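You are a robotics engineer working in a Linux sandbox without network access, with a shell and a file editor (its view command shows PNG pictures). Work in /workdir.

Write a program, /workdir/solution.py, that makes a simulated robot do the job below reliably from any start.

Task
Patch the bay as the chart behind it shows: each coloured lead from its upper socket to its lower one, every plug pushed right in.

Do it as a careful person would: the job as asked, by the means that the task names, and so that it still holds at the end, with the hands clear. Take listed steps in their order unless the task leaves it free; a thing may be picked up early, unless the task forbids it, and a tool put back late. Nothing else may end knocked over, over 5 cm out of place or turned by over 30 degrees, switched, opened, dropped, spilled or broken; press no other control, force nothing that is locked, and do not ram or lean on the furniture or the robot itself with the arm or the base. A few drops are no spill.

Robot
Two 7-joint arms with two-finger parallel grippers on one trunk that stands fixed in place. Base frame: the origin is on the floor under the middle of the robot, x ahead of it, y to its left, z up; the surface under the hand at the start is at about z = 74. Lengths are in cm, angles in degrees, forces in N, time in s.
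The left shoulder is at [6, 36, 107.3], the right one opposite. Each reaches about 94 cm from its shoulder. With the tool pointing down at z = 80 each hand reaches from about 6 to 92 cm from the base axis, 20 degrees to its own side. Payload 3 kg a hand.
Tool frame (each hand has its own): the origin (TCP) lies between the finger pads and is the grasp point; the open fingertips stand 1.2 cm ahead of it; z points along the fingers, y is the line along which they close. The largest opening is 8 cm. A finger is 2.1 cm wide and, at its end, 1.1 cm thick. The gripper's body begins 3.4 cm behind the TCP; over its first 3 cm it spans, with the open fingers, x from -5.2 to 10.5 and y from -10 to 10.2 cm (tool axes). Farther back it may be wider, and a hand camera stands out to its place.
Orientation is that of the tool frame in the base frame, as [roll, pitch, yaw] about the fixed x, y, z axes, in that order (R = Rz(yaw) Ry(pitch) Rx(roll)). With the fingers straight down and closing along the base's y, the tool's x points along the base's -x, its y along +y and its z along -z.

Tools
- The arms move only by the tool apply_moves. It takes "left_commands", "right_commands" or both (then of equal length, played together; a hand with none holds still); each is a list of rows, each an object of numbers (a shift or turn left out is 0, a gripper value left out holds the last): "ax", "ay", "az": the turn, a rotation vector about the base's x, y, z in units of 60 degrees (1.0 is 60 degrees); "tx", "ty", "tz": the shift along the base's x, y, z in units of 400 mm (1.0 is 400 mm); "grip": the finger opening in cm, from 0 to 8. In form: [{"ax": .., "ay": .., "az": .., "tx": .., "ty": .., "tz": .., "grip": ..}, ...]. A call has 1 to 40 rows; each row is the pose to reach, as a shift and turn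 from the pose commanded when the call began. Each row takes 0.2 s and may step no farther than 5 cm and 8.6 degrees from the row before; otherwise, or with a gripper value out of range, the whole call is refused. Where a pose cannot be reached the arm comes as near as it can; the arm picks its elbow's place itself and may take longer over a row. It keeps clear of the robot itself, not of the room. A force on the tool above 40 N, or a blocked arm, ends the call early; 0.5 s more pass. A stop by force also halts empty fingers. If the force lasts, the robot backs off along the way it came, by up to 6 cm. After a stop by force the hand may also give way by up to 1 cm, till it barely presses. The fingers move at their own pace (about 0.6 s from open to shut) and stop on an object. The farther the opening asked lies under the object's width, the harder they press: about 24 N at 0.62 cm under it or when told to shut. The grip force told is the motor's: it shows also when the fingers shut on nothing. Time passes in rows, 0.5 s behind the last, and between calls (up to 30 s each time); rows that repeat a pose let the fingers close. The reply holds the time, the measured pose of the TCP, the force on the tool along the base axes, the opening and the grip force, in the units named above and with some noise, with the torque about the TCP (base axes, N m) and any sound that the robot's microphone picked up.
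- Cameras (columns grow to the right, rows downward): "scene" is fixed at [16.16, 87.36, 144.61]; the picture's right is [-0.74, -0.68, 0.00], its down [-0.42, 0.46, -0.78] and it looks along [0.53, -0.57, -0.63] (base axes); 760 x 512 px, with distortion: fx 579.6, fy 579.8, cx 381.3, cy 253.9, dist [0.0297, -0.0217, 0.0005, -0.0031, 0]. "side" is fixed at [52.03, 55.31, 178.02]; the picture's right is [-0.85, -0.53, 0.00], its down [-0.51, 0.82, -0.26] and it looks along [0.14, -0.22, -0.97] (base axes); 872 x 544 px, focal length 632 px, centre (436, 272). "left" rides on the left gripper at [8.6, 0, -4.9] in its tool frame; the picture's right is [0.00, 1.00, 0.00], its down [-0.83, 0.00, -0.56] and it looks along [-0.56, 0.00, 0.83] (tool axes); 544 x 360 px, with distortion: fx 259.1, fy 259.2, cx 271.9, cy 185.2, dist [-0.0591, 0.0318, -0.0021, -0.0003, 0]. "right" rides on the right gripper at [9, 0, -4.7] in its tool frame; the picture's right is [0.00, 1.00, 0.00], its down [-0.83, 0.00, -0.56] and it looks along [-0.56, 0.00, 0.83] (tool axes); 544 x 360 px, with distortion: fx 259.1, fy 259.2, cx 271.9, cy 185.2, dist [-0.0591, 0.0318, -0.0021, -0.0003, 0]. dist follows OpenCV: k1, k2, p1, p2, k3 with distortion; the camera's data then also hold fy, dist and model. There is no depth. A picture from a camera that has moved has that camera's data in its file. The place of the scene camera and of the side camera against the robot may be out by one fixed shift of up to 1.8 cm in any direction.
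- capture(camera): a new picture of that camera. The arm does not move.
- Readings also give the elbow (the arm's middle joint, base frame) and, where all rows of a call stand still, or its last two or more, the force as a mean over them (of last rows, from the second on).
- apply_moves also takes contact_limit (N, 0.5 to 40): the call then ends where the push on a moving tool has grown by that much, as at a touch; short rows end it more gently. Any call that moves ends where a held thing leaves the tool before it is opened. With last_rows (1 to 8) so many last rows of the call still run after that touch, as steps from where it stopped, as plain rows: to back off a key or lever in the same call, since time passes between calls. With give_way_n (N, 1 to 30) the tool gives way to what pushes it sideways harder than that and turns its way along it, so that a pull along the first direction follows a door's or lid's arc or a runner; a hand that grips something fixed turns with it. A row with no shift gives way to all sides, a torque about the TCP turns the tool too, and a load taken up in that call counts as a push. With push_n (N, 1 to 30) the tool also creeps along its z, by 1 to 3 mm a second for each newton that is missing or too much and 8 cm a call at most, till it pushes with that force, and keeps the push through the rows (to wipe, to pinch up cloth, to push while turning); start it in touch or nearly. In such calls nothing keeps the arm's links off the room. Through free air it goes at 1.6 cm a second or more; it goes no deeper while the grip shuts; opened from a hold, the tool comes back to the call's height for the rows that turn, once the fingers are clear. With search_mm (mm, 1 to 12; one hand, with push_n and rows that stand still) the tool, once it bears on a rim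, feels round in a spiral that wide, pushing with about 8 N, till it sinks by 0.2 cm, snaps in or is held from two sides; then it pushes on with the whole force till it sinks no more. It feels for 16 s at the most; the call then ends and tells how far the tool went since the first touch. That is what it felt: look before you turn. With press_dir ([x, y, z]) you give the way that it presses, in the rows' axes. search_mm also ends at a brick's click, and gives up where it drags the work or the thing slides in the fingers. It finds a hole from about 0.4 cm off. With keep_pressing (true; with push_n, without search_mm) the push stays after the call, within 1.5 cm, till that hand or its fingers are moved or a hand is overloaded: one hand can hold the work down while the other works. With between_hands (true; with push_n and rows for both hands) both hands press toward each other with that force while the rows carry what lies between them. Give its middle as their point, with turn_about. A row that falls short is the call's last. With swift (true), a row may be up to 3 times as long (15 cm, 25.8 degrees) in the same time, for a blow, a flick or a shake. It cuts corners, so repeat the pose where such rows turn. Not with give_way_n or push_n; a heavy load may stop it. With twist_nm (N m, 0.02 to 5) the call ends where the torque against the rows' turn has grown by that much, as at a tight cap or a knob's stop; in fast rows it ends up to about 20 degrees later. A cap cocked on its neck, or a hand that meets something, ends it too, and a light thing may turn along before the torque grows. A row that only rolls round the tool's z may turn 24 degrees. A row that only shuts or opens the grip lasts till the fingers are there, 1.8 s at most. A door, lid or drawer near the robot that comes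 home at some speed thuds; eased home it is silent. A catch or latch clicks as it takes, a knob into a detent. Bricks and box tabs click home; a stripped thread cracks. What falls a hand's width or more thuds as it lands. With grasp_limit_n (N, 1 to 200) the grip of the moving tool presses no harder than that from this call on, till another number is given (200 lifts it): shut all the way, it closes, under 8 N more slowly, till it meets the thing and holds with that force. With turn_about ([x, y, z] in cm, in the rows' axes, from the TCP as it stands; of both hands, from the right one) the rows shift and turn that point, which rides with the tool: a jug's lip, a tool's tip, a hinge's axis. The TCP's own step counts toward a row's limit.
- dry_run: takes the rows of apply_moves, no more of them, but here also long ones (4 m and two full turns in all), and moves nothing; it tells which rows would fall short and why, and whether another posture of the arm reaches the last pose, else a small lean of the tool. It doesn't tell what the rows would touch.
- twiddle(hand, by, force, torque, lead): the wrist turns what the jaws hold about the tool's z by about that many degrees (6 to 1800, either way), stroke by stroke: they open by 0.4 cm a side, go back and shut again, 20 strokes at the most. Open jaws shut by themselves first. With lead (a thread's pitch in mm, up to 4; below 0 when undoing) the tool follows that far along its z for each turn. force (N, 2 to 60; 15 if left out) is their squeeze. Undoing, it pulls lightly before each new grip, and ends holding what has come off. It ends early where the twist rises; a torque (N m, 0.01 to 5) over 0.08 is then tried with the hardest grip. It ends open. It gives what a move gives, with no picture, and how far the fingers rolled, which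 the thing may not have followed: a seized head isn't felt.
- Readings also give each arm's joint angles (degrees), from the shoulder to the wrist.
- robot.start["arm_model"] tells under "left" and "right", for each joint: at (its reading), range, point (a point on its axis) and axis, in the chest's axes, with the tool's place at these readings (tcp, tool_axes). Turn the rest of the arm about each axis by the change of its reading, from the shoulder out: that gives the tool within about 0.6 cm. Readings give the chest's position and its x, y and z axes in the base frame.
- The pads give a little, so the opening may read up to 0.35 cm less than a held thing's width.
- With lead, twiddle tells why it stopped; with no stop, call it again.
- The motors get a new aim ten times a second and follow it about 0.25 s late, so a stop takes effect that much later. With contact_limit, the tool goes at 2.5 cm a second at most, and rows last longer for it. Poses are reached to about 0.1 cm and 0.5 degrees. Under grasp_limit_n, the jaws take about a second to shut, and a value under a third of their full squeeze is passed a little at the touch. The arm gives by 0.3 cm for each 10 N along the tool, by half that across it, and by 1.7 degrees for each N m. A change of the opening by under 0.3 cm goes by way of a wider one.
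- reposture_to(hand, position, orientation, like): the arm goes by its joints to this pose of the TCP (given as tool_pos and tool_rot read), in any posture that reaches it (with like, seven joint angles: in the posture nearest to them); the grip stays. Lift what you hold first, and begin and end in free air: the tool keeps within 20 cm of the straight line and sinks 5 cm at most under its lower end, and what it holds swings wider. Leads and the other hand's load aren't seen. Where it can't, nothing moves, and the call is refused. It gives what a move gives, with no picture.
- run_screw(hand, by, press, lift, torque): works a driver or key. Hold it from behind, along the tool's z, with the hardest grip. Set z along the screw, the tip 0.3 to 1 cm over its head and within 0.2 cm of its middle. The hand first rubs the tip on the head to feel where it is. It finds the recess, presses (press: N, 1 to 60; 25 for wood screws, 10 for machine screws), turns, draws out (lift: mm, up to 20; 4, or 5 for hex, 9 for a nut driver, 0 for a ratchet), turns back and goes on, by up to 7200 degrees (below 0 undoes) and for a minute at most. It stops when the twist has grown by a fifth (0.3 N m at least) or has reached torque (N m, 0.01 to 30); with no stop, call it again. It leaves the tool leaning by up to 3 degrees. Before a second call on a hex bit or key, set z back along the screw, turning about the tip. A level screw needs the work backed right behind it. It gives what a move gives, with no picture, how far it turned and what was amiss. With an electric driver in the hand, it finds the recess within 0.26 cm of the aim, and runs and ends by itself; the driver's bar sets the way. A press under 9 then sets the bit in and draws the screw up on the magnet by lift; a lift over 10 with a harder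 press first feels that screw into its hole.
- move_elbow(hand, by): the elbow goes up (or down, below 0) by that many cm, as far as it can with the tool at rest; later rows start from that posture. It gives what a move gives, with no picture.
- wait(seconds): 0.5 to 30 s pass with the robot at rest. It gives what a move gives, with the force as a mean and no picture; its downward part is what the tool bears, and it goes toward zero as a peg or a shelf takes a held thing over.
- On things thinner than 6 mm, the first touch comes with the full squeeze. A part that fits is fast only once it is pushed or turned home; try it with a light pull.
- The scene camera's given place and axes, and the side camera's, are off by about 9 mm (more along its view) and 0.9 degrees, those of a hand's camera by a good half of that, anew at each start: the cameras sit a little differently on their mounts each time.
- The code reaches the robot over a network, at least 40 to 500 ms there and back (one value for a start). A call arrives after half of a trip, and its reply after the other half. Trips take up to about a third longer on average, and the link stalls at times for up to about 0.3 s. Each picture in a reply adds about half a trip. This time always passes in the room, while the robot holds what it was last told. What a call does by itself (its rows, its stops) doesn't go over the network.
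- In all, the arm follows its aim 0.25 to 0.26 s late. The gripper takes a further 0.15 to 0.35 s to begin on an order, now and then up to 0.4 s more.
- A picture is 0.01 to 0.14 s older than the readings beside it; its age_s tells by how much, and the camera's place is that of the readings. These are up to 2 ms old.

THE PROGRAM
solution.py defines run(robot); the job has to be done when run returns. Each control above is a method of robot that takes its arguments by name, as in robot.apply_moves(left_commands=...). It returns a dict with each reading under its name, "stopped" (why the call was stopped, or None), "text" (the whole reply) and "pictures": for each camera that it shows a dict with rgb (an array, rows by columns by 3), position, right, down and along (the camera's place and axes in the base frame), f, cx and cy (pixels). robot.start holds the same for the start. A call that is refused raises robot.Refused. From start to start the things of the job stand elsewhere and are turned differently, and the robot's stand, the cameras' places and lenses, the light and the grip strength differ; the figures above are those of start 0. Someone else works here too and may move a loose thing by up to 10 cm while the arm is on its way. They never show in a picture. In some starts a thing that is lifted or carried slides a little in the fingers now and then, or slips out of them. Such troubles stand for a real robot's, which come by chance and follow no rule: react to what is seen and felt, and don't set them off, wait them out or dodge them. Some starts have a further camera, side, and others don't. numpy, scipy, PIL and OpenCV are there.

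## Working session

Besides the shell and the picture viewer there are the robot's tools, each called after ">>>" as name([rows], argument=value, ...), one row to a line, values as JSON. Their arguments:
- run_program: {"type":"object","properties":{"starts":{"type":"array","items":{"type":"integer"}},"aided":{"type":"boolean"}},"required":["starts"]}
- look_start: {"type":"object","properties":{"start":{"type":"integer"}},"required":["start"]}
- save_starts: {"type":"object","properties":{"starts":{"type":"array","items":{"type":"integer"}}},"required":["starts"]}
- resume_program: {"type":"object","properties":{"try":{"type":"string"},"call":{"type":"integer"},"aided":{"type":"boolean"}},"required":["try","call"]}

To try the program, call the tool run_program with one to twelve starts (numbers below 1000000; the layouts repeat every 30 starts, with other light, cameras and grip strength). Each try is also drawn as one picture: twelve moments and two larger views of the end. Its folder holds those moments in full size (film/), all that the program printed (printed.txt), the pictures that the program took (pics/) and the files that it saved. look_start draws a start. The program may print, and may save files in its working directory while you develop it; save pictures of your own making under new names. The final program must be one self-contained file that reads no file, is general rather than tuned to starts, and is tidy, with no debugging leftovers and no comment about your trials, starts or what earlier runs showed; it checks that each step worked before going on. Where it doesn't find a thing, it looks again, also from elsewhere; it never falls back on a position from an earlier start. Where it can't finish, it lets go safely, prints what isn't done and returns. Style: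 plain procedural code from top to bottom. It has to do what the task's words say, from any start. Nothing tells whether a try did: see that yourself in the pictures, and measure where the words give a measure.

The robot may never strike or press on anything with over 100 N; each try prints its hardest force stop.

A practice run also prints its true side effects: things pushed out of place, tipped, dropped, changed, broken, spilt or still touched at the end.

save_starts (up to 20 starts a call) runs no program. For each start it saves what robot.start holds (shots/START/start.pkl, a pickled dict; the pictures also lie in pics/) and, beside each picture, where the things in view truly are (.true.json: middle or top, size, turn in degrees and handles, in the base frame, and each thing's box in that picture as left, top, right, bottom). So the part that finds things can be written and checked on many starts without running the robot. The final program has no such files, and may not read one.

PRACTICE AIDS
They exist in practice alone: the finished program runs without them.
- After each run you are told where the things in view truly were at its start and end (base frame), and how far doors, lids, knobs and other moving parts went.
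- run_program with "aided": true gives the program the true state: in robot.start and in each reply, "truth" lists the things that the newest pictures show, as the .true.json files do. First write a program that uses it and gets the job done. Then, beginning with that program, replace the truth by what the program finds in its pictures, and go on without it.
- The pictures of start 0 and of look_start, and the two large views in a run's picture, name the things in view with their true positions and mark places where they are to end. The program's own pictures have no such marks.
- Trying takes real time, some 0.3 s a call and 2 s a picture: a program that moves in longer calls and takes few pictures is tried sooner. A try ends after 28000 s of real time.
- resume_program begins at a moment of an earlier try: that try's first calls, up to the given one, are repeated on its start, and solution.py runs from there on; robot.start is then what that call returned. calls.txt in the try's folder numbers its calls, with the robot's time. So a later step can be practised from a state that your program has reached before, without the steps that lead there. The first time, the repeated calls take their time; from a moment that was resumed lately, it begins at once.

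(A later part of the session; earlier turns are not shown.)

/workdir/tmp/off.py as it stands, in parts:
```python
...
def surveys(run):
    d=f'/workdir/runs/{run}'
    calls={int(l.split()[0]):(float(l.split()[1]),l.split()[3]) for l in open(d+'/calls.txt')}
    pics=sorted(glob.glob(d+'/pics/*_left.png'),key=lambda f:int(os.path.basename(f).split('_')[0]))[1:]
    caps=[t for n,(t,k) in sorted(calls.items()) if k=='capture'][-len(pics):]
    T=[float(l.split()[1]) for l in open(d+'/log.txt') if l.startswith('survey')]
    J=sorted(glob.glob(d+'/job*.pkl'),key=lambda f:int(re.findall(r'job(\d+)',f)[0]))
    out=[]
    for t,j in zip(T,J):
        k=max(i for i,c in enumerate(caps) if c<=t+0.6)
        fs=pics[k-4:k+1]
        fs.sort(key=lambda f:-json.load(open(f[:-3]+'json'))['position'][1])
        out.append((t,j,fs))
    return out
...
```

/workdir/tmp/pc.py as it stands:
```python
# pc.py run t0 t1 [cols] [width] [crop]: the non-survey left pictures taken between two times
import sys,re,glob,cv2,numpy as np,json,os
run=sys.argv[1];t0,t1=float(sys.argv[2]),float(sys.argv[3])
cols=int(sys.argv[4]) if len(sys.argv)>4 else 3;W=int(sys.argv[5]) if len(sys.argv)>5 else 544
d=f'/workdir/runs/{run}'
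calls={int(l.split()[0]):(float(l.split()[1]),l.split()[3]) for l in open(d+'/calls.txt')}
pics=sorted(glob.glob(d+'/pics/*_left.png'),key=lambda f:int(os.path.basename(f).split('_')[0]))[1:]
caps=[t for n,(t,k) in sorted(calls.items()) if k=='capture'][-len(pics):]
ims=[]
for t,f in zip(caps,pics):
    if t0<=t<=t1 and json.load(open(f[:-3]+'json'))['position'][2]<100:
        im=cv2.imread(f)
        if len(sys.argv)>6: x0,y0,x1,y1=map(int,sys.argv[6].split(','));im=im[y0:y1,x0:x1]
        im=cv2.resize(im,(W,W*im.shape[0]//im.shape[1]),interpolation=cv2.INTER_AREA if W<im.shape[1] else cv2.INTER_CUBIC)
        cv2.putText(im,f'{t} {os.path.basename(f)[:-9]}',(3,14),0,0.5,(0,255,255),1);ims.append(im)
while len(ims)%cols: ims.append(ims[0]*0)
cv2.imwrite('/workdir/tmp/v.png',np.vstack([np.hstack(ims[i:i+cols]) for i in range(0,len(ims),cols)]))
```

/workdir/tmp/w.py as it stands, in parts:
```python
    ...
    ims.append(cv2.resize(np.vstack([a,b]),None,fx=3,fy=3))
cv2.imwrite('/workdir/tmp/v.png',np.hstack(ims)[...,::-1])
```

>>> run_program(starts=[117,118,119,96,99,103,104,105,109,110,111,116], aided=true)

```text
start 117: the program ran to its end; ended at 1175 s after 580 calls; force stops 0; side effects: none; picture: runs/025_start117/film.png
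truly, at the start (base frame, cm): red patch lead middle [67.1, 56.8, 74.3]; red plug middle [76.5, 59.0, 74.7], turned -90.0 degrees; red plug middle [76.5, 54.7, 74.7], turned -90.0 degrees; orange patch lead middle [67.0, 13.9, 74.3]; orange plug middle [76.5, 16.0, 74.7], turned -90.0 degrees; orange plug middle [76.5, 11.7, 74.7], turned -90.0 degrees; yellow patch lead middle [67.1, 39.7, 74.3]; yellow plug middle [76.5, 41.8, 74.7], turned -90.0 degrees; yellow plug middle [76.5, 37.5, 74.7], turned -90.0 degrees; green patch lead middle [67.1, 22.4, 74.3]; green plug middle [76.5, 24.6, 74.7], turned -90.0 degrees; green plug middle [76.5, 20.3, 74.7], turned -90.0 degrees; blue patch lead middle [68.6, 68.2, 74.3]; blue plug middle [78.0, 66.0, 74.7], turned -116.0 degrees; blue plug middle [76.1, 62.1, 74.7], turned -116.0 degrees; purple patch lead middle [70.7, -0.9, 74.3]
truly, at the end (base frame, cm): red patch lead middle [74.0, 46.2, 76.7]; red plug middle [82.8, 50.0, 81.0], turned -90.0 degrees; red plug middle [82.8, 41.6, 76.8], turned -90.0 degrees; orange patch lead middle [73.8, 47.4, 77.0]; orange plug middle [82.8, 50.0, 76.8], turned -90.0 degrees; orange plug middle [82.8, 45.8, 81.0], turned -90.0 degrees; yellow patch lead middle [73.9, 40.2, 76.9]; yellow plug middle [82.8, 41.6, 81.0], turned -90.0 degrees; yellow plug middle [82.8, 37.4, 76.8], turned -90.0 degrees; green patch lead middle [74.4, 41.0, 77.4]; green plug middle [82.8, 37.4, 81.0], turned -90.0 degrees; green plug middle [82.8, 45.8, 76.8], turned -90.0 degrees; blue patch lead middle [74.1, 29.3, 77.4]; blue plug middle [82.8, 33.2, 81.0], turned -90.0 degrees; blue plug middle [82.8, 29.0, 76.8], turned -90.0 degrees; purple patch lead middle [74.1, 26.1, 77.8]
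The bay is patched as the chart shows.

start 118: the program ran to its end; ended at 1248 s after 598 calls; force stops 0; side effects: none; picture: runs/025_start118/film.png
truly, at the start (base frame, cm): red patch lead middle [67.1, 56.8, 74.3]; red plug middle [76.5, 59.0, 74.7], turned -90.0 degrees; red plug middle [76.5, 54.7, 74.7], turned -90.0 degrees; orange patch lead middle [67.0, 13.9, 74.3]; orange plug middle [76.5, 16.0, 74.7], turned -90.0 degrees; orange plug middle [76.5, 11.7, 74.7], turned -90.0 degrees; yellow patch lead middle [67.1, 39.7, 74.3]; yellow plug middle [76.5, 41.8, 74.7], turned -90.0 degrees; yellow plug middle [76.5, 37.5, 74.7], turned -90.0 degrees; green patch lead middle [67.1, 22.4, 74.3]; green plug middle [76.5, 24.6, 74.7], turned -90.0 degrees; green plug middle [76.5, 20.3, 74.7], turned -90.0 degrees; blue patch lead middle [66.2, 72.8, 74.3]; blue plug middle [75.8, 71.5, 74.7], turned -111.0 degrees; blue plug middle [74.3, 67.5, 74.7], turned -111.0 degrees; purple patch lead middle [61.1, 3.6, 74.3]
truly, at the end (base frame, cm): red patch lead middle [74.2, 45.6, 77.9]; red plug middle [82.8, 41.6, 76.8], turned -90.0 degrees; red plug middle [82.8, 50.0, 81.0], turned -90.0 degrees; orange patch lead middle [74.1, 48.0, 76.5]; orange plug middle [82.8, 50.0, 76.8], turned -90.0 degrees; orange plug middle [82.8, 45.8, 81.0], turned -90.0 degrees; yellow patch lead middle [73.8, 40.1, 77.0]; yellow plug middle [82.8, 41.6, 81.0], turned -90.0 degrees; yellow plug middle [82.8, 37.4, 76.8], turned -90.0 degrees; green patch lead middle [74.8, 40.8, 77.0]; green plug middle [82.8, 37.4, 81.0], turned -90.0 degrees; green plug middle [82.8, 45.8, 76.8], turned -90.0 degrees; blue patch lead middle [74.0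, 29.6, 77.3]; blue plug middle [82.8, 33.2, 81.0], turned -90.0 degrees; blue plug middle [82.8, 29.0, 76.8], turned -90.0 degrees; purple patch lead middle [74.1, 26.9, 77.5]
The bay is patched as the chart shows.

start 119: the program ran to its end; ended at 1407 s after 596 calls; force stops 0; side effects: none; picture: runs/025_start119/film.png
truly, at the start (base frame, cm): red patch lead middle [67.0, 56.9, 74.3]; red plug middle [76.5, 59.0, 74.7], turned -90.0 degrees; red plug middle [76.5, 54.7, 74.7], turned -90.0 degrees; orange patch lead middle [67.0, 13.9, 74.3]; orange plug middle [76.5, 16.0, 74.7], turned -90.0 degrees; orange plug middle [76.5, 11.7, 74.7], turned -90.0 degrees; yellow patch lead middle [67.0, 39.7, 74.3]; yellow plug middle [76.5, 41.8, 74.7], turned -90.0 degrees; yellow plug middle [76.5, 37.5, 74.7], turned -90.0 degrees; green patch lead middle [67.0, 22.4, 74.3]; green plug middle [76.5, 24.6, 74.7], turned -90.0 degrees; green plug middle [76.5, 20.3, 74.7], turned -90.0 degrees; blue patch lead middle [69.8, 65.4, 74.3]; blue plug middle [78.4, 69.8, 74.7], turned -76.0 degrees; blue plug middle [79.5, 65.6, 74.7], turned -76.0 degrees; purple patch lead middle [71.2, 4.6, 74.3]
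truly, at the end (base frame, cm): red patch lead middle [74.0, 46.3, 76.8]; red plug middle [82.8, 50.1, 81.0], turned -90.0 degrees; red plug middle [82.8, 41.7, 76.8], turned -90.0 degrees; orange patch lead middle [73.8, 47.4, 77.0]; orange plug middle [82.8, 50.1, 76.8], turned -90.0 degrees; orange plug middle [82.8, 45.9, 81.0], turned -90.0 degrees; yellow patch lead middle [73.9, 40.3, 76.8]; yellow plug middle [82.8, 41.7, 81.0], turned -90.0 degrees; yellow plug middle [82.8, 37.5, 76.8], turned -90.0 degrees; green patch lead middle [74.5, 41.1, 77.4]; green plug middle [82.8, 37.5, 81.0], turned -90.0 degrees; green plug middle [82.8, 45.8, 76.8], turned -90.0 degrees; blue patch lead middle [73.9, 29.8, 77.2]; blue plug middle [82.8, 33.3, 81.0], turned -90.0 degrees; blue plug middle [82.8, 29.1, 76.8], turned -90.0 degrees; purple patch lead middle [74.0, 27.0, 77.5]
The bay is patched as the chart shows.

start 96: the program ran to its end; ended at 1287 s after 626 calls; force stops 0; side effects: none; picture: runs/025_start96/film.png
truly, at the start (base frame, cm): red patch lead middle [67.0, 56.9, 74.3]; red plug middle [76.5, 59.0, 74.7], turned -90.0 degrees; red plug middle [76.5, 54.7, 74.7], turned -90.0 degrees; orange patch lead middle [67.0, 13.9, 74.3]; orange plug middle [76.5, 16.0, 74.7], turned -90.0 degrees; orange plug middle [76.5, 11.7, 74.7], turned -90.0 degrees; yellow patch lead middle [67.0, 39.7, 74.3]; yellow plug middle [76.5, 41.8, 74.7], turned -90.0 degrees; yellow plug middle [76.5, 37.5, 74.7], turned -90.0 degrees; green patch lead middle [67.0, 22.4, 74.3]; green plug middle [76.5, 24.6, 74.7], turned -90.0 degrees; green plug middle [76.5, 20.3, 74.7], turned -90.0 degrees; blue patch lead middle [75.3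, 67.9, 74.3]; blue plug middle [84.9, 69.5, 74.7], turned -93.0 degrees; blue plug middle [84.6, 65.2, 74.7], turned -93.0 degrees; purple patch lead middle [72.0, 4.2, 74.3]
truly, at the end (base frame, cm): red patch lead middle [74.0, 46.3, 76.7]; red plug middle [82.8, 50.1, 81.0], turned -90.0 degrees; red plug middle [82.8, 41.7, 76.8], turned -90.0 degrees; orange patch lead middle [73.9, 47.4, 76.8]; orange plug middle [82.8, 50.1, 76.8], turned -90.0 degrees; orange plug middle [82.8, 45.9, 81.0], turned -90.0 degrees; yellow patch lead middle [74.0, 40.4, 76.7]; yellow plug middle [82.8, 41.7, 81.0], turned -90.0 degrees; yellow plug middle [82.8, 37.5, 76.8], turned -90.0 degrees; green patch lead middle [74.5, 40.9, 77.4]; green plug middle [82.8, 37.5, 81.0], turned -90.0 degrees; green plug middle [82.8, 45.8, 76.8], turned -90.0 degrees; blue patch lead middle [74.3, 29.2, 77.3]; blue plug middle [82.8, 33.3, 81.0], turned -90.0 degrees; blue plug middle [82.8, 29.1, 76.8], turned -90.0 degrees; purple patch lead middle [74.1, 26.5, 77.8]
The bay is patched as the chart shows.

start 99: the program ran to its end; ended at 1539 s after 657 calls; force stops 0; side effects: none; picture: runs/025_start99/film.png
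truly, at the start (base frame, cm): red patch lead middle [70.5, 58.6, 74.3]; red plug middle [79.8, 61.3, 74.7], turned -87.0 degrees; red plug middle [80.1, 57.0, 74.7], turned -87.0 degrees; orange patch lead middle [67.0, 13.9, 74.3]; orange plug middle [76.5, 16.0, 74.7], turned -90.0 degrees; orange plug middle [76.5, 11.7, 74.7], turned -90.0 degrees; yellow patch lead middle [67.1, 39.7, 74.3]; yellow plug middle [76.5, 41.8, 74.7], turned -90.0 degrees; yellow plug middle [76.5, 37.5, 74.7], turned -90.0 degrees; green patch lead middle [67.1, 22.4, 74.3]; green plug middle [76.5, 24.6, 74.7], turned -90.0 degrees; green plug middle [76.5, 20.3, 74.7], turned -90.0 degrees; blue patch lead middle [70.5, 73.2, 74.3]; blue plug middle [80.1, 71.6, 74.7], turned -113.0 degrees; blue plug middle [78.4, 67.6, 74.7], turned -113.0 degrees; purple patch lead middle [72.7, 3.1, 74.3]
truly, at the end (base frame, cm): red patch lead middle [74.9, 45.5, 76.9]; red plug middle [82.8, 41.7, 76.8], turned -90.0 degrees; red plug middle [82.8, 50.0, 81.0], turned -89.0 degrees; orange patch lead middle [73.8, 47.3, 77.1]; orange plug middle [82.8, 50.0, 76.8], turned -90.0 degrees; orange plug middle [82.8, 45.8, 81.0], turned -90.0 degrees; yellow patch lead middle [73.6, 39.7, 77.6]; yellow plug middle [82.8, 41.6, 81.0], turned -90.0 degrees; yellow plug middle [82.8, 37.4, 76.8], turned -90.0 degrees; green patch lead middle [74.4, 42.9, 77.9]; green plug middle [82.8, 37.5, 81.0], turned -90.0 degrees; green plug middle [82.8, 45.8, 76.8], turned -90.0 degrees; blue patch lead middle [74.0, 29.5, 77.3]; blue plug middle [82.8, 33.2, 81.0], turned -90.0 degrees; blue plug middle [82.8, 29.0, 76.8], turned -90.0 degrees; purple patch lead middle [74.0, 26.8, 77.6]
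The bay is patched as the chart shows.

start 103: the program ran to its end; ended at 1488 s after 651 calls; force stops 0; side effects: none; picture: runs/025_start103/film.png
truly, at the start (base frame, cm): red patch lead middle [67.1, 56.8, 74.3]; red plug middle [76.5, 59.0, 74.7], turned -90.0 degrees; red plug middle [76.5, 54.7, 74.7], turned -90.0 degrees; orange patch lead middle [66.1, 14.2, 74.3]; orange plug middle [75.6, 16.0, 74.7], turned -92.0 degrees; orange plug middle [75.4, 11.7, 74.7], turned -92.0 degrees; yellow patch lead middle [67.1, 39.7, 74.3]; yellow plug middle [76.5, 41.8, 74.7], turned -90.0 degrees; yellow plug middle [76.5, 37.5, 74.7], turned -90.0 degrees; green patch lead middle [67.1, 22.4, 74.3]; green plug middle [76.5, 24.6, 74.7], turned -90.0 degrees; green plug middle [76.5, 20.3, 74.7], turned -90.0 degrees; blue patch lead middle [65.8, 70.0, 74.3]; blue plug middle [75.5, 69.2, 74.7], turned -108.0 degrees; blue plug middle [74.2, 65.1, 74.7], turned -108.0 degrees; purple patch lead middle [61.4, 6.8, 74.3]
truly, at the end (base frame, cm): red patch lead middle [73.9, 46.3, 76.9]; red plug middle [82.8, 50.0, 81.0], turned -90.0 degrees; red plug middle [82.8, 41.6, 76.8], turned -90.0 degrees; orange patch lead middle [73.8, 47.5, 77.0]; orange plug middle [82.8, 50.0, 76.8], turned -90.0 degrees; orange plug middle [82.8, 45.8, 81.0], turned -90.0 degrees; yellow patch lead middle [73.9, 40.2, 76.9]; yellow plug middle [82.8, 41.6, 81.0], turned -90.0 degrees; yellow plug middle [82.8, 37.4, 76.8], turned -90.0 degrees; green patch lead middle [74.5, 41.3, 77.4]; green plug middle [82.8, 37.5, 81.0], turned -90.0 degrees; green plug middle [82.8, 45.8, 76.8], turned -90.0 degrees; blue patch lead middle [74.0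, 29.7, 77.2]; blue plug middle [82.8, 33.2, 81.0], turned -90.0 degrees; blue plug middle [82.8, 29.0, 76.8], turned -90.0 degrees; purple patch lead middle [74.1, 27.0, 77.4]
The bay is patched as the chart shows.

start 104: the program ran to its end; ended at 1662 s after 691 calls; force stops 0; side effects: none; picture: runs/025_start104/film.png
truly, at the start (base frame, cm): red patch lead middle [75.3, 63.7, 74.3]; red plug middle [84.7, 65.7, 74.7], turned -91.0 degrees; red plug middle [84.7, 61.4, 74.7], turned -91.0 degrees; orange patch lead middle [67.2, 12.8, 74.4]; orange plug middle [76.4, 16.3, 74.7], turned -79.0 degrees; orange plug middle [76.7, 11.9, 74.7], turned -84.0 degrees; yellow patch lead middle [67.0, 39.7, 74.3]; yellow plug middle [76.5, 41.8, 74.7], turned -90.0 degrees; yellow plug middle [76.5, 37.5, 74.7], turned -90.0 degrees; green patch lead middle [67.0, 22.4, 74.3]; green plug middle [76.5, 24.6, 74.7], turned -90.0 degrees; green plug middle [76.5, 20.3, 74.7], turned -90.0 degrees; blue patch lead middle [65.6, 70.0, 74.3]; blue plug middle [75.2, 71.3, 74.7], turned -95.0 degrees; blue plug middle [74.8, 67.0, 74.7], turned -95.0 degrees; purple patch lead middle [74.8, 10.1, 74.9]
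truly, at the end (base frame, cm): red patch lead middle [73.6, 45.6, 78.7]; red plug middle [82.8, 50.1, 81.0], turned -90.0 degrees; red plug middle [82.8, 41.7, 76.8], turned -90.0 degrees; orange patch lead middle [75.8, 45.0, 77.2]; orange plug middle [82.8, 50.1, 76.8], turned -90.0 degrees; orange plug middle [82.8, 45.9, 81.0], turned 90.0 degrees; yellow patch lead middle [74.3, 40.2, 77.1]; yellow plug middle [82.8, 37.5, 76.8], turned -90.0 degrees; yellow plug middle [82.8, 41.6, 81.0], turned -90.0 degrees; green patch lead middle [73.8, 41.6, 77.2]; green plug middle [82.8, 45.9, 76.8], turned -90.0 degrees; green plug middle [82.8, 37.5, 81.0], turned -91.0 degrees; blue patch lead middle [74.0, 31.6, 77.5]; blue plug middle [82.8, 29.1, 76.8], turned -90.0 degrees; blue plug middle [82.8, 33.2, 81.0], turned -90.0 degrees; purple patch lead middle [74.2, 28.5, 77.1]
The bay is patched as the chart shows.

start 105: the program ran to its end; ended at 1324 s after 615 calls; force stops 0; side effects: none; picture: runs/025_start105/film.png
truly, at the start (base frame, cm): red patch lead middle [67.0, 56.9, 74.3]; red plug middle [76.5, 59.0, 74.7], turned -90.0 degrees; red plug middle [76.5, 54.7, 74.7], turned -90.0 degrees; orange patch lead middle [67.9, 12.3, 74.3]; orange plug middle [76.6, 16.4, 74.7], turned -78.0 degrees; orange plug middle [77.5, 12.2, 74.7], turned -78.0 degrees; yellow patch lead middle [67.0, 39.7, 74.3]; yellow plug middle [76.5, 41.8, 74.7], turned -90.0 degrees; yellow plug middle [76.5, 37.5, 74.7], turned -90.0 degrees; green patch lead middle [67.0, 22.4, 74.3]; green plug middle [76.5, 24.6, 74.7], turned -90.0 degrees; green plug middle [76.5, 20.3, 74.7], turned -90.0 degrees; blue patch lead middle [72.4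, 73.5, 74.3]; blue plug middle [81.8, 71.3, 74.7], turned -116.0 degrees; blue plug middle [79.9, 67.5, 74.7], turned -116.0 degrees; purple patch lead middle [62.7, 10.8, 74.5]
truly, at the end (base frame, cm): red patch lead middle [74.0, 46.3, 76.7]; red plug middle [82.8, 50.1, 81.0], turned -90.0 degrees; red plug middle [82.8, 41.7, 76.8], turned -90.0 degrees; orange patch lead middle [73.8, 47.4, 77.1]; orange plug middle [82.8, 50.1, 76.8], turned -90.0 degrees; orange plug middle [82.8, 45.9, 81.0], turned -90.0 degrees; yellow patch lead middle [73.9, 40.2, 76.8]; yellow plug middle [82.8, 41.7, 81.0], turned -90.0 degrees; yellow plug middle [82.8, 37.5, 76.8], turned -90.0 degrees; green patch lead middle [74.6, 40.9, 77.3]; green plug middle [82.8, 37.5, 81.0], turned -90.0 degrees; green plug middle [82.8, 45.8, 76.8], turned -90.0 degrees; blue patch lead middle [73.5, 31.3, 78.1]; blue plug middle [82.8, 33.3, 81.0], turned -90.0 degrees; blue plug middle [82.8, 29.1, 76.8], turned -90.0 degrees; purple patch lead middle [74.1, 27.0, 77.3]
The bay is patched as the chart shows.

start 109: the program ran to its end; ended at 1349 s after 617 calls; force stops 0; side effects: none; picture: runs/025_start109/film.png
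truly, at the start (base frame, cm): red patch lead middle [73.9, 61.7, 74.3]; red plug middle [83.4, 63.6, 74.7], turned -112.0 degrees; red plug middle [81.9, 59.6, 74.7], turned -112.0 degrees; orange patch lead middle [69.3, 14.4, 74.3]; orange plug middle [79.0, 14.0, 74.7], turned -105.0 degrees; orange plug middle [77.9, 9.9, 74.7], turned -105.0 degrees; yellow patch lead middle [67.1, 39.7, 74.3]; yellow plug middle [76.5, 41.8, 74.7], turned -90.0 degrees; yellow plug middle [76.5, 37.5, 74.7], turned -90.0 degrees; green patch lead middle [65.8, 24.5, 74.3]; green plug middle [75.5, 25.5, 74.7], turned -97.0 degrees; green plug middle [74.9, 21.2, 74.7], turned -97.0 degrees; blue patch lead middle [64.7, 64.0, 74.3]; blue plug middle [73.6, 67.8, 74.7], turned -79.0 degrees; blue plug middle [74.4, 63.6, 74.7], turned -79.0 degrees; purple patch lead middle [66.5, 8.7, 74.3]
truly, at the end (base frame, cm): red patch lead middle [74.5, 46.2, 78.1]; red plug middle [82.8, 41.6, 76.8], turned -90.0 degrees; red plug middle [82.8, 50.0, 81.0], turned -90.0 degrees; orange patch lead middle [74.1, 47.6, 76.6]; orange plug middle [82.8, 50.0, 76.8], turned -90.0 degrees; orange plug middle [82.8, 45.8, 81.0], turned -89.0 degrees; yellow patch lead middle [73.8, 40.1, 77.1]; yellow plug middle [82.8, 41.6, 81.0], turned -90.0 degrees; yellow plug middle [82.8, 37.4, 76.8], turned -90.0 degrees; green patch lead middle [74.8, 40.6, 77.0]; green plug middle [82.8, 37.4, 81.0], turned -90.0 degrees; green plug middle [82.8, 45.8, 76.8], turned -90.0 degrees; blue patch lead middle [74.0, 29.6, 77.2]; blue plug middle [82.8, 33.2, 81.0], turned -90.0 degrees; blue plug middle [82.8, 29.0, 76.8], turned -90.0 degrees; purple patch lead middle [74.1, 26.9, 77.5]
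The bay is patched as the chart shows.

start 110: the program ran to its end; ended at 1473 s after 616 calls; force stops 0; side effects: none; picture: runs/025_start110/film.png
truly, at the start (base frame, cm): red patch lead middle [67.1, 56.8, 74.3]; red plug middle [76.5, 59.0, 74.7], turned -90.0 degrees; red plug middle [76.5, 54.7, 74.7], turned -90.0 degrees; orange patch lead middle [68.9, 13.7, 74.3]; orange plug middle [78.4, 15.5, 74.7], turned -92.0 degrees; orange plug middle [78.3, 11.2, 74.7], turned -92.0 degrees; yellow patch lead middle [67.1, 39.7, 74.3]; yellow plug middle [76.5, 41.8, 74.7], turned -90.0 degrees; yellow plug middle [76.5, 37.5, 74.7], turned -90.0 degrees; green patch lead middle [67.1, 22.4, 74.3]; green plug middle [76.5, 24.6, 74.7], turned -90.0 degrees; green plug middle [76.5, 20.3, 74.7], turned -90.0 degrees; blue patch lead middle [69.8, 70.8, 74.3]; blue plug middle [79.0, 73.6, 74.7], turned -86.0 degrees; blue plug middle [79.3, 69.3, 74.7], turned -86.0 degrees; purple patch lead middle [76.1, 8.8, 74.3]
truly, at the end (base frame, cm): red patch lead middle [74.0, 46.3, 76.8]; red plug middle [82.8, 50.0, 81.0], turned -90.0 degrees; red plug middle [82.8, 41.6, 76.8], turned -90.0 degrees; orange patch lead middle [73.8, 47.2, 76.9]; orange plug middle [82.8, 50.0, 76.8], turned -90.0 degrees; orange plug middle [82.8, 45.8, 81.0], turned -90.0 degrees; yellow patch lead middle [73.9, 40.2, 76.9]; yellow plug middle [82.8, 41.6, 81.0], turned -90.0 degrees; yellow plug middle [82.8, 37.4, 76.8], turned -90.0 degrees; green patch lead middle [74.5, 41.0, 77.4]; green plug middle [82.8, 37.4, 81.0], turned -90.0 degrees; green plug middle [82.8, 45.8, 76.8], turned -90.0 degrees; blue patch lead middle [73.6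, 31.3, 77.6]; blue plug middle [82.8, 33.2, 81.0], turned -90.0 degrees; blue plug middle [82.8, 29.0, 76.8], turned -90.0 degrees; purple patch lead middle [73.9, 26.5, 78.0]
The bay is patched as the chart shows.

start 111: the program ran to its end; ended at 1612 s after 710 calls; force stops 0; side effects: none; picture: runs/025_start111/film.png
truly, at the start (base frame, cm): red patch lead middle [67.0, 56.9, 74.3]; red plug middle [76.5, 59.0, 74.7], turned -90.0 degrees; red plug middle [76.5, 54.7, 74.7], turned -90.0 degrees; orange patch lead middle [73.1, 19.7, 74.8]; orange plug middle [80.3, 14.6, 74.8], turned 65.0 degrees; orange plug middle [78.9, 12.3, 74.7], turned 29.0 degrees; yellow patch lead middle [67.0, 39.7, 74.3]; yellow plug middle [76.5, 41.8, 74.7], turned -90.0 degrees; yellow plug middle [76.5, 37.5, 74.7], turned -90.0 degrees; green patch lead middle [67.2, 21.3, 74.4]; green plug middle [76.5, 24.4, 74.7], turned -83.0 degrees; green plug middle [76.5, 21.2, 74.7], turned -78.0 degrees; blue patch lead middle [70.2, 63.4, 74.3]; blue plug middle [78.0, 69.2, 74.7], turned -66.0 degrees; blue plug middle [79.7, 65.3, 74.7], turned -66.0 degrees; purple patch lead middle [64.0, 7.2, 74.3]
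truly, at the end (base frame, cm): red patch lead middle [73.9, 46.1, 77.1]; red plug middle [82.8, 50.1, 81.0], turned -90.0 degrees; red plug middle [82.8, 41.7, 76.8], turned -90.0 degrees; orange patch lead middle [74.4, 46.8, 77.4]; orange plug middle [82.8, 45.9, 81.0], turned 90.0 degrees; orange plug middle [82.8, 50.1, 76.8], turned 90.0 degrees; yellow patch lead middle [74.3, 39.5, 76.9]; yellow plug middle [82.9, 37.5, 76.8], turned -90.0 degrees; yellow plug middle [82.8, 41.6, 81.0], turned -90.0 degrees; green patch lead middle [74.0, 41.0, 76.9]; green plug middle [82.8, 45.9, 76.8], turned -90.0 degrees; green plug middle [82.9, 37.5, 81.0], turned -90.0 degrees; blue patch lead middle [74.1, 31.7, 77.5]; blue plug middle [82.9, 29.1, 76.8], turned -90.0 degrees; blue plug middle [82.9, 33.2, 81.0], turned -90.0 degrees; purple patch lead middle [74.1, 27.5, 77.4]
The bay is patched as the chart shows.

start 116: the program ran to its end; ended at 1203 s after 587 calls; force stops 0; side effects: none; picture: runs/025_start116/film.png
truly, at the start (base frame, cm): red patch lead middle [67.1, 56.8, 74.3]; red plug middle [76.5, 59.0, 74.7], turned -90.0 degrees; red plug middle [76.5, 54.7, 74.7], turned -90.0 degrees; orange patch lead middle [67.0, 13.9, 74.3]; orange plug middle [76.5, 16.0, 74.7], turned -90.0 degrees; orange plug middle [76.5, 11.7, 74.7], turned -90.0 degrees; yellow patch lead middle [67.1, 39.7, 74.3]; yellow plug middle [76.5, 41.8, 74.7], turned -90.0 degrees; yellow plug middle [76.5, 37.5, 74.7], turned -90.0 degrees; green patch lead middle [67.1, 22.4, 74.3]; green plug middle [76.5, 24.6, 74.7], turned -90.0 degrees; green plug middle [76.5, 20.3, 74.7], turned -90.0 degrees; blue patch lead middle [60.7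, 71.7, 74.3]; blue plug middle [70.0, 69.0, 74.7], turned -119.0 degrees; blue plug middle [67.9, 65.3, 74.7], turned -119.0 degrees; purple patch lead middle [62.1, 0.8, 74.3]
truly, at the end (base frame, cm): red patch lead middle [74.0, 46.1, 76.9]; red plug middle [82.8, 50.0, 81.0], turned -90.0 degrees; red plug middle [82.8, 41.6, 76.8], turned -90.0 degrees; orange patch lead middle [73.8, 47.4, 77.0]; orange plug middle [82.8, 50.0, 76.8], turned -90.0 degrees; orange plug middle [82.8, 45.8, 81.0], turned -90.0 degrees; yellow patch lead middle [73.9, 40.3, 76.9]; yellow plug middle [82.8, 41.6, 81.0], turned -90.0 degrees; yellow plug middle [82.8, 37.4, 76.8], turned -90.0 degrees; green patch lead middle [74.4, 41.1, 77.6]; green plug middle [82.8, 37.4, 81.0], turned -90.0 degrees; green plug middle [82.8, 45.8, 76.8], turned -90.0 degrees; blue patch lead middle [74.0, 29.3, 77.6]; blue plug middle [82.8, 33.2, 81.0], turned -90.0 degrees; blue plug middle [82.8, 29.0, 76.8], turned -90.0 degrees; purple patch lead middle [74.0, 27.0, 77.3]
The bay is patched as the chart shows.
```

```bash
cd /workdir; for r in runs/025_*; do bash tmp/sm.sh $(basename $r) | grep "==\|<<<\|SEARCH" | cut -c1-170; done; grep -a -c REFUSED runs/025_*/log.txt | grep -v ":0"; cat > tmp/ends.py <<'P'
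# ends.py PREFIX : the last survey's middle picture of each run, cropped on the bay
import sys,glob,os,cv2,numpy as np,json
ims=[]
for d in sorted(glob.glob(f'/workdir/runs/{sys.argv[1]}*')):
    fs=sorted(glob.glob(d+'/pics/*_left.png'),key=lambda f:int(os.path.basename(f).split('_')[0]))
    im=cv2.imread(fs[-3])[135:285,140:405];im=cv2.resize(im,None,fx=2,fy=2,interpolation=cv2.INTER_CUBIC)
    cv2.putText(im,d.split('/')[-1],(3,14),0,0.5,(0,255,255),1);ims.append(im)
while len(ims)%3: ims.append(ims[0]*0)
cv2.imwrite('/workdir/tmp/v.png',np.vstack([np.hstack(ims[i:i+3]) for i in range(0,len(ims),3)]))
P
python3 tmp/ends.py 025
```

```text
== 025_start103
35.8 s4 Pr at(-8,15,0.7,-4,0) 0.92 STOP@102.1 d0.06 p0.08 SEARCH pin(0.59,-0.1,-0.59) rock(0.6,-3.2) rock(0.58,-6.1) rock(0.57,-9.3) rock(0.63,-0.5) rock(0.71,2.7) rock(0
988.6 s7 Wl shift4.3 CC0.97 park   <<<<<
== 025_start104
407.2 s3 Yr shift3.2 at(-8,2,0.7,1,1) 0.88 park   <<<<<
814.1 s11 G at(-18,-6,0.9,-99,0) 0.94 STOP@854.9 d-0.14 p-0.11 SEARCH pin(0.5,0.47,0.14) rock(0.56,2.58) rock(0.62,5.68) rock(0.73,8.88) rock(0.67,-0.22) rock(0.65,-3.22)
919.7 s11 G at(-22,-9,0.7,-108,-2) 0.89 STOP@961.5 d0.15 p0.62 SEARCH pin(1.87,-0.16,-0.03) home 0.07s 
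1269.3 s6 Vr shift3.5 at(-1,-30,0.7,-39,-0) 0.88 park   <<<<<
== 025_start105
910.8 s5 Bl shift8.6 CC0.95 park   <<<<<
== 025_start109
572.7 s8 R shift8.9 CC0.93 STOP@592.4 STOP@599.8   <<<<<
== 025_start110
807.5 s6 Vr shift3.5 at(1,-30,0.7,-19,-0) 0.93 park   <<<<<
1313.9 s13 V at(-17,-26,0.7,-106,-0) 0.92 STOP@1356.9 d0.15 p0.61 SEARCH pin(2.02,-0.09,0.03) home 0.07s 
== 025_start111
122.6 s1 Gr at(-8,-11,0.8,6,-9) 0.91 STOP@182.0 d-0. p0.03 SEARCH pin(0.5,-0.51,-0.25) rock(0.43,-2.97) rock(0.4,-5.87) rock(0.4,-8.97) rock(0.49,0.13) rock(0.58,3.03) ro
605.5 s0 Ol shift6.4 CC0.98 park   <<<<<
676.3 s0 Ol shift3.0 at(-17,-34,0.7,-89,-1) 0.93 park STOP@756.7   <<<<<
775.6 s0 Ol at(-8,23,0.8,-11,-3) 0.96 STOP@833.1 d0.21 p0.24 SEARCH pin(1.13,-0.1,0.17) rock(1.2,3.9) rock(1.43,6.9) rock(1.6,9.5) home 1.07 home 0.02s 
872.5 s9 O at(-18,24,0.9,103,-5) 0.94 STOP@911.6 d0.16 p0.21 SEARCH pin(0.97,0.02,-0.27) rock(1.1,-3.33) rock(1.41,-6.33) rock(1.74,-9.23) home 1.04 home -0.0s 
== 025_start116
== 025_start117
== 025_start118
1053.5 s14 W at(-18,2,0.9,93,-0) 0.89 STOP@1089.6 d0.27 p0.32 SEARCH pin(2.09,0.04,0.22) home -0.11s 
== 025_start119
== 025_start96
885.2 s5 Bl shift5.7 CC0.99 park   <<<<<
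1097.4 s14 W at(-18,1,0.8,97,-4) 0.92 STOP@1132.2 d0.01 p0.55 SEARCH pin(1.6,-0.05,0.) home 1.1 home 0.11s 
== 025_start99
521.9 s8 R shift7.5 CC0.96   <<<<<
567.5 s8 R shift5.7 at(-18,-6,1.0,-98,-0) 0.93 park   <<<<<
1100.0 s5 Bl shift7.8 CC0.92 park   <<<<<
```

View /workdir/tmp/v.png

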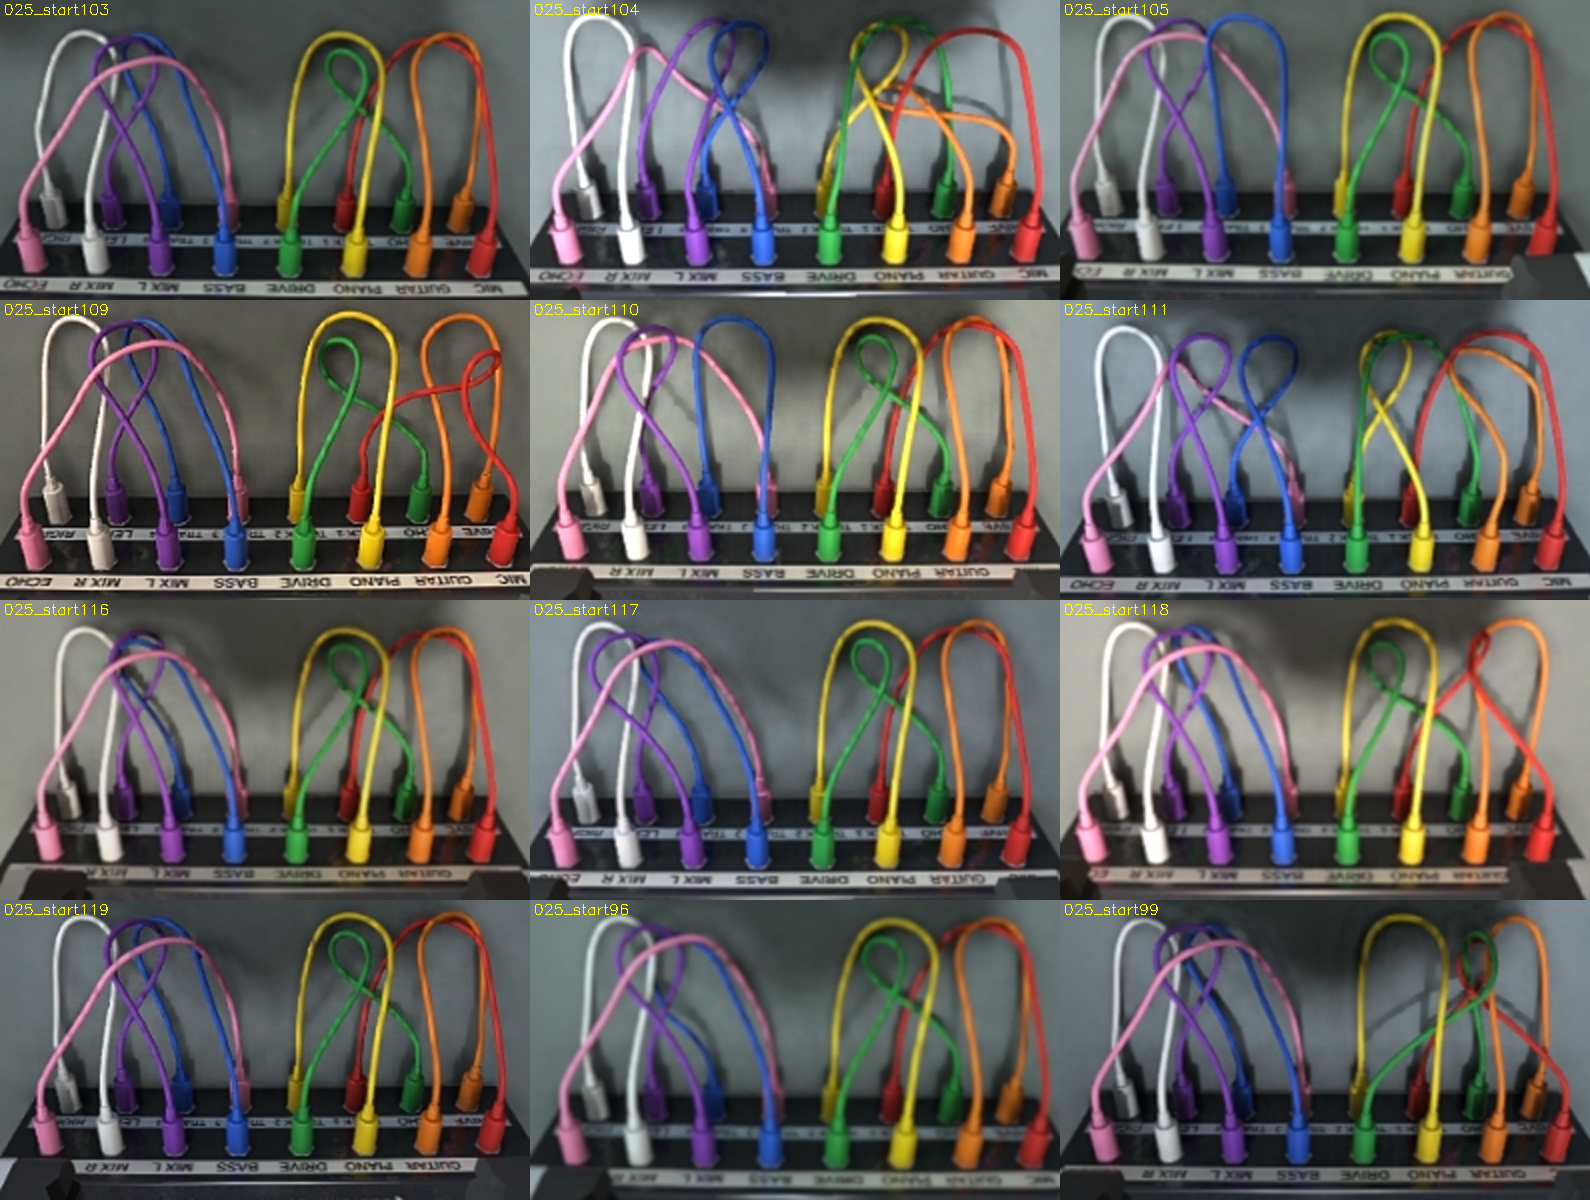

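```bash
cd /workdir; for a in "103 35.8" "104 814.1" "111 122.6"; do set -- $a; bash tmp/sm.sh 025_start$1 | grep -A1 "^$2" | cut -c1-330; done; python3 - <<'P'
import subprocess,cv2,numpy as np
ims=[]
for run,t0,t1 in (('025_start103',52,140),('025_start104',828,890),('025_start111',135,215)):
    subprocess.run(['python3','tmp/pc.py',run,str(t0),str(t1),'5','320','152,120,392,360']);ims.append(cv2.imread('tmp/v.png')[:320])
cv2.imwrite('tmp/v.png',np.vstack(ims))
P
```

```text
35.8 s4 Pr at(-8,15,0.7,-4,0) 0.92 STOP@102.1 d0.06 p0.08 SEARCH pin(0.59,-0.1,-0.59) rock(0.6,-3.2) rock(0.58,-6.1) rock(0.57,-9.3) rock(0.63,-0.5) rock(0.71,2.7) rock(0.81,5.8) park STOP@171.0 STOP@173.1   <<<<<
188.2 s4 Pr at(-7,12,0.8,-1,2) 0.97 STOP@251.9 d1.4 p1.82 pin(1.82,-0.06,0.05) home 0.02s 
814.1 s11 G at(-18,-6,0.9,-99,0) 0.94 STOP@854.9 d-0.14 p-0.11 SEARCH pin(0.5,0.47,0.14) rock(0.56,2.58) rock(0.62,5.68) rock(0.73,8.88) rock(0.67,-0.22) rock(0.65,-3.22) rock(0.61,-6.12) park STOP@895.0 STOP@901.2   <<<<<
919.7 s11 G at(-22,-9,0.7,-108,-2) 0.89 STOP@961.5 d0.15 p0.62 SEARCH pin(1.87,-0.16,-0.03) home 0.07s 
122.6 s1 Gr at(-8,-11,0.8,6,-9) 0.91 STOP@182.0 d-0. p0.03 SEARCH pin(0.5,-0.51,-0.25) rock(0.43,-2.97) rock(0.4,-5.87) rock(0.4,-8.97) rock(0.49,0.13) rock(0.58,3.03) rock(0.69,6.33) park STOP@250.5 STOP@252.5   <<<<<
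267.2 s1 Gr at(-6,12,0.7,-1,-0) 0.92 STOP@328.9 d1.32 p1.82 pin(1.82,-0.01,0.08) home 1.05 home 0.03s 
```

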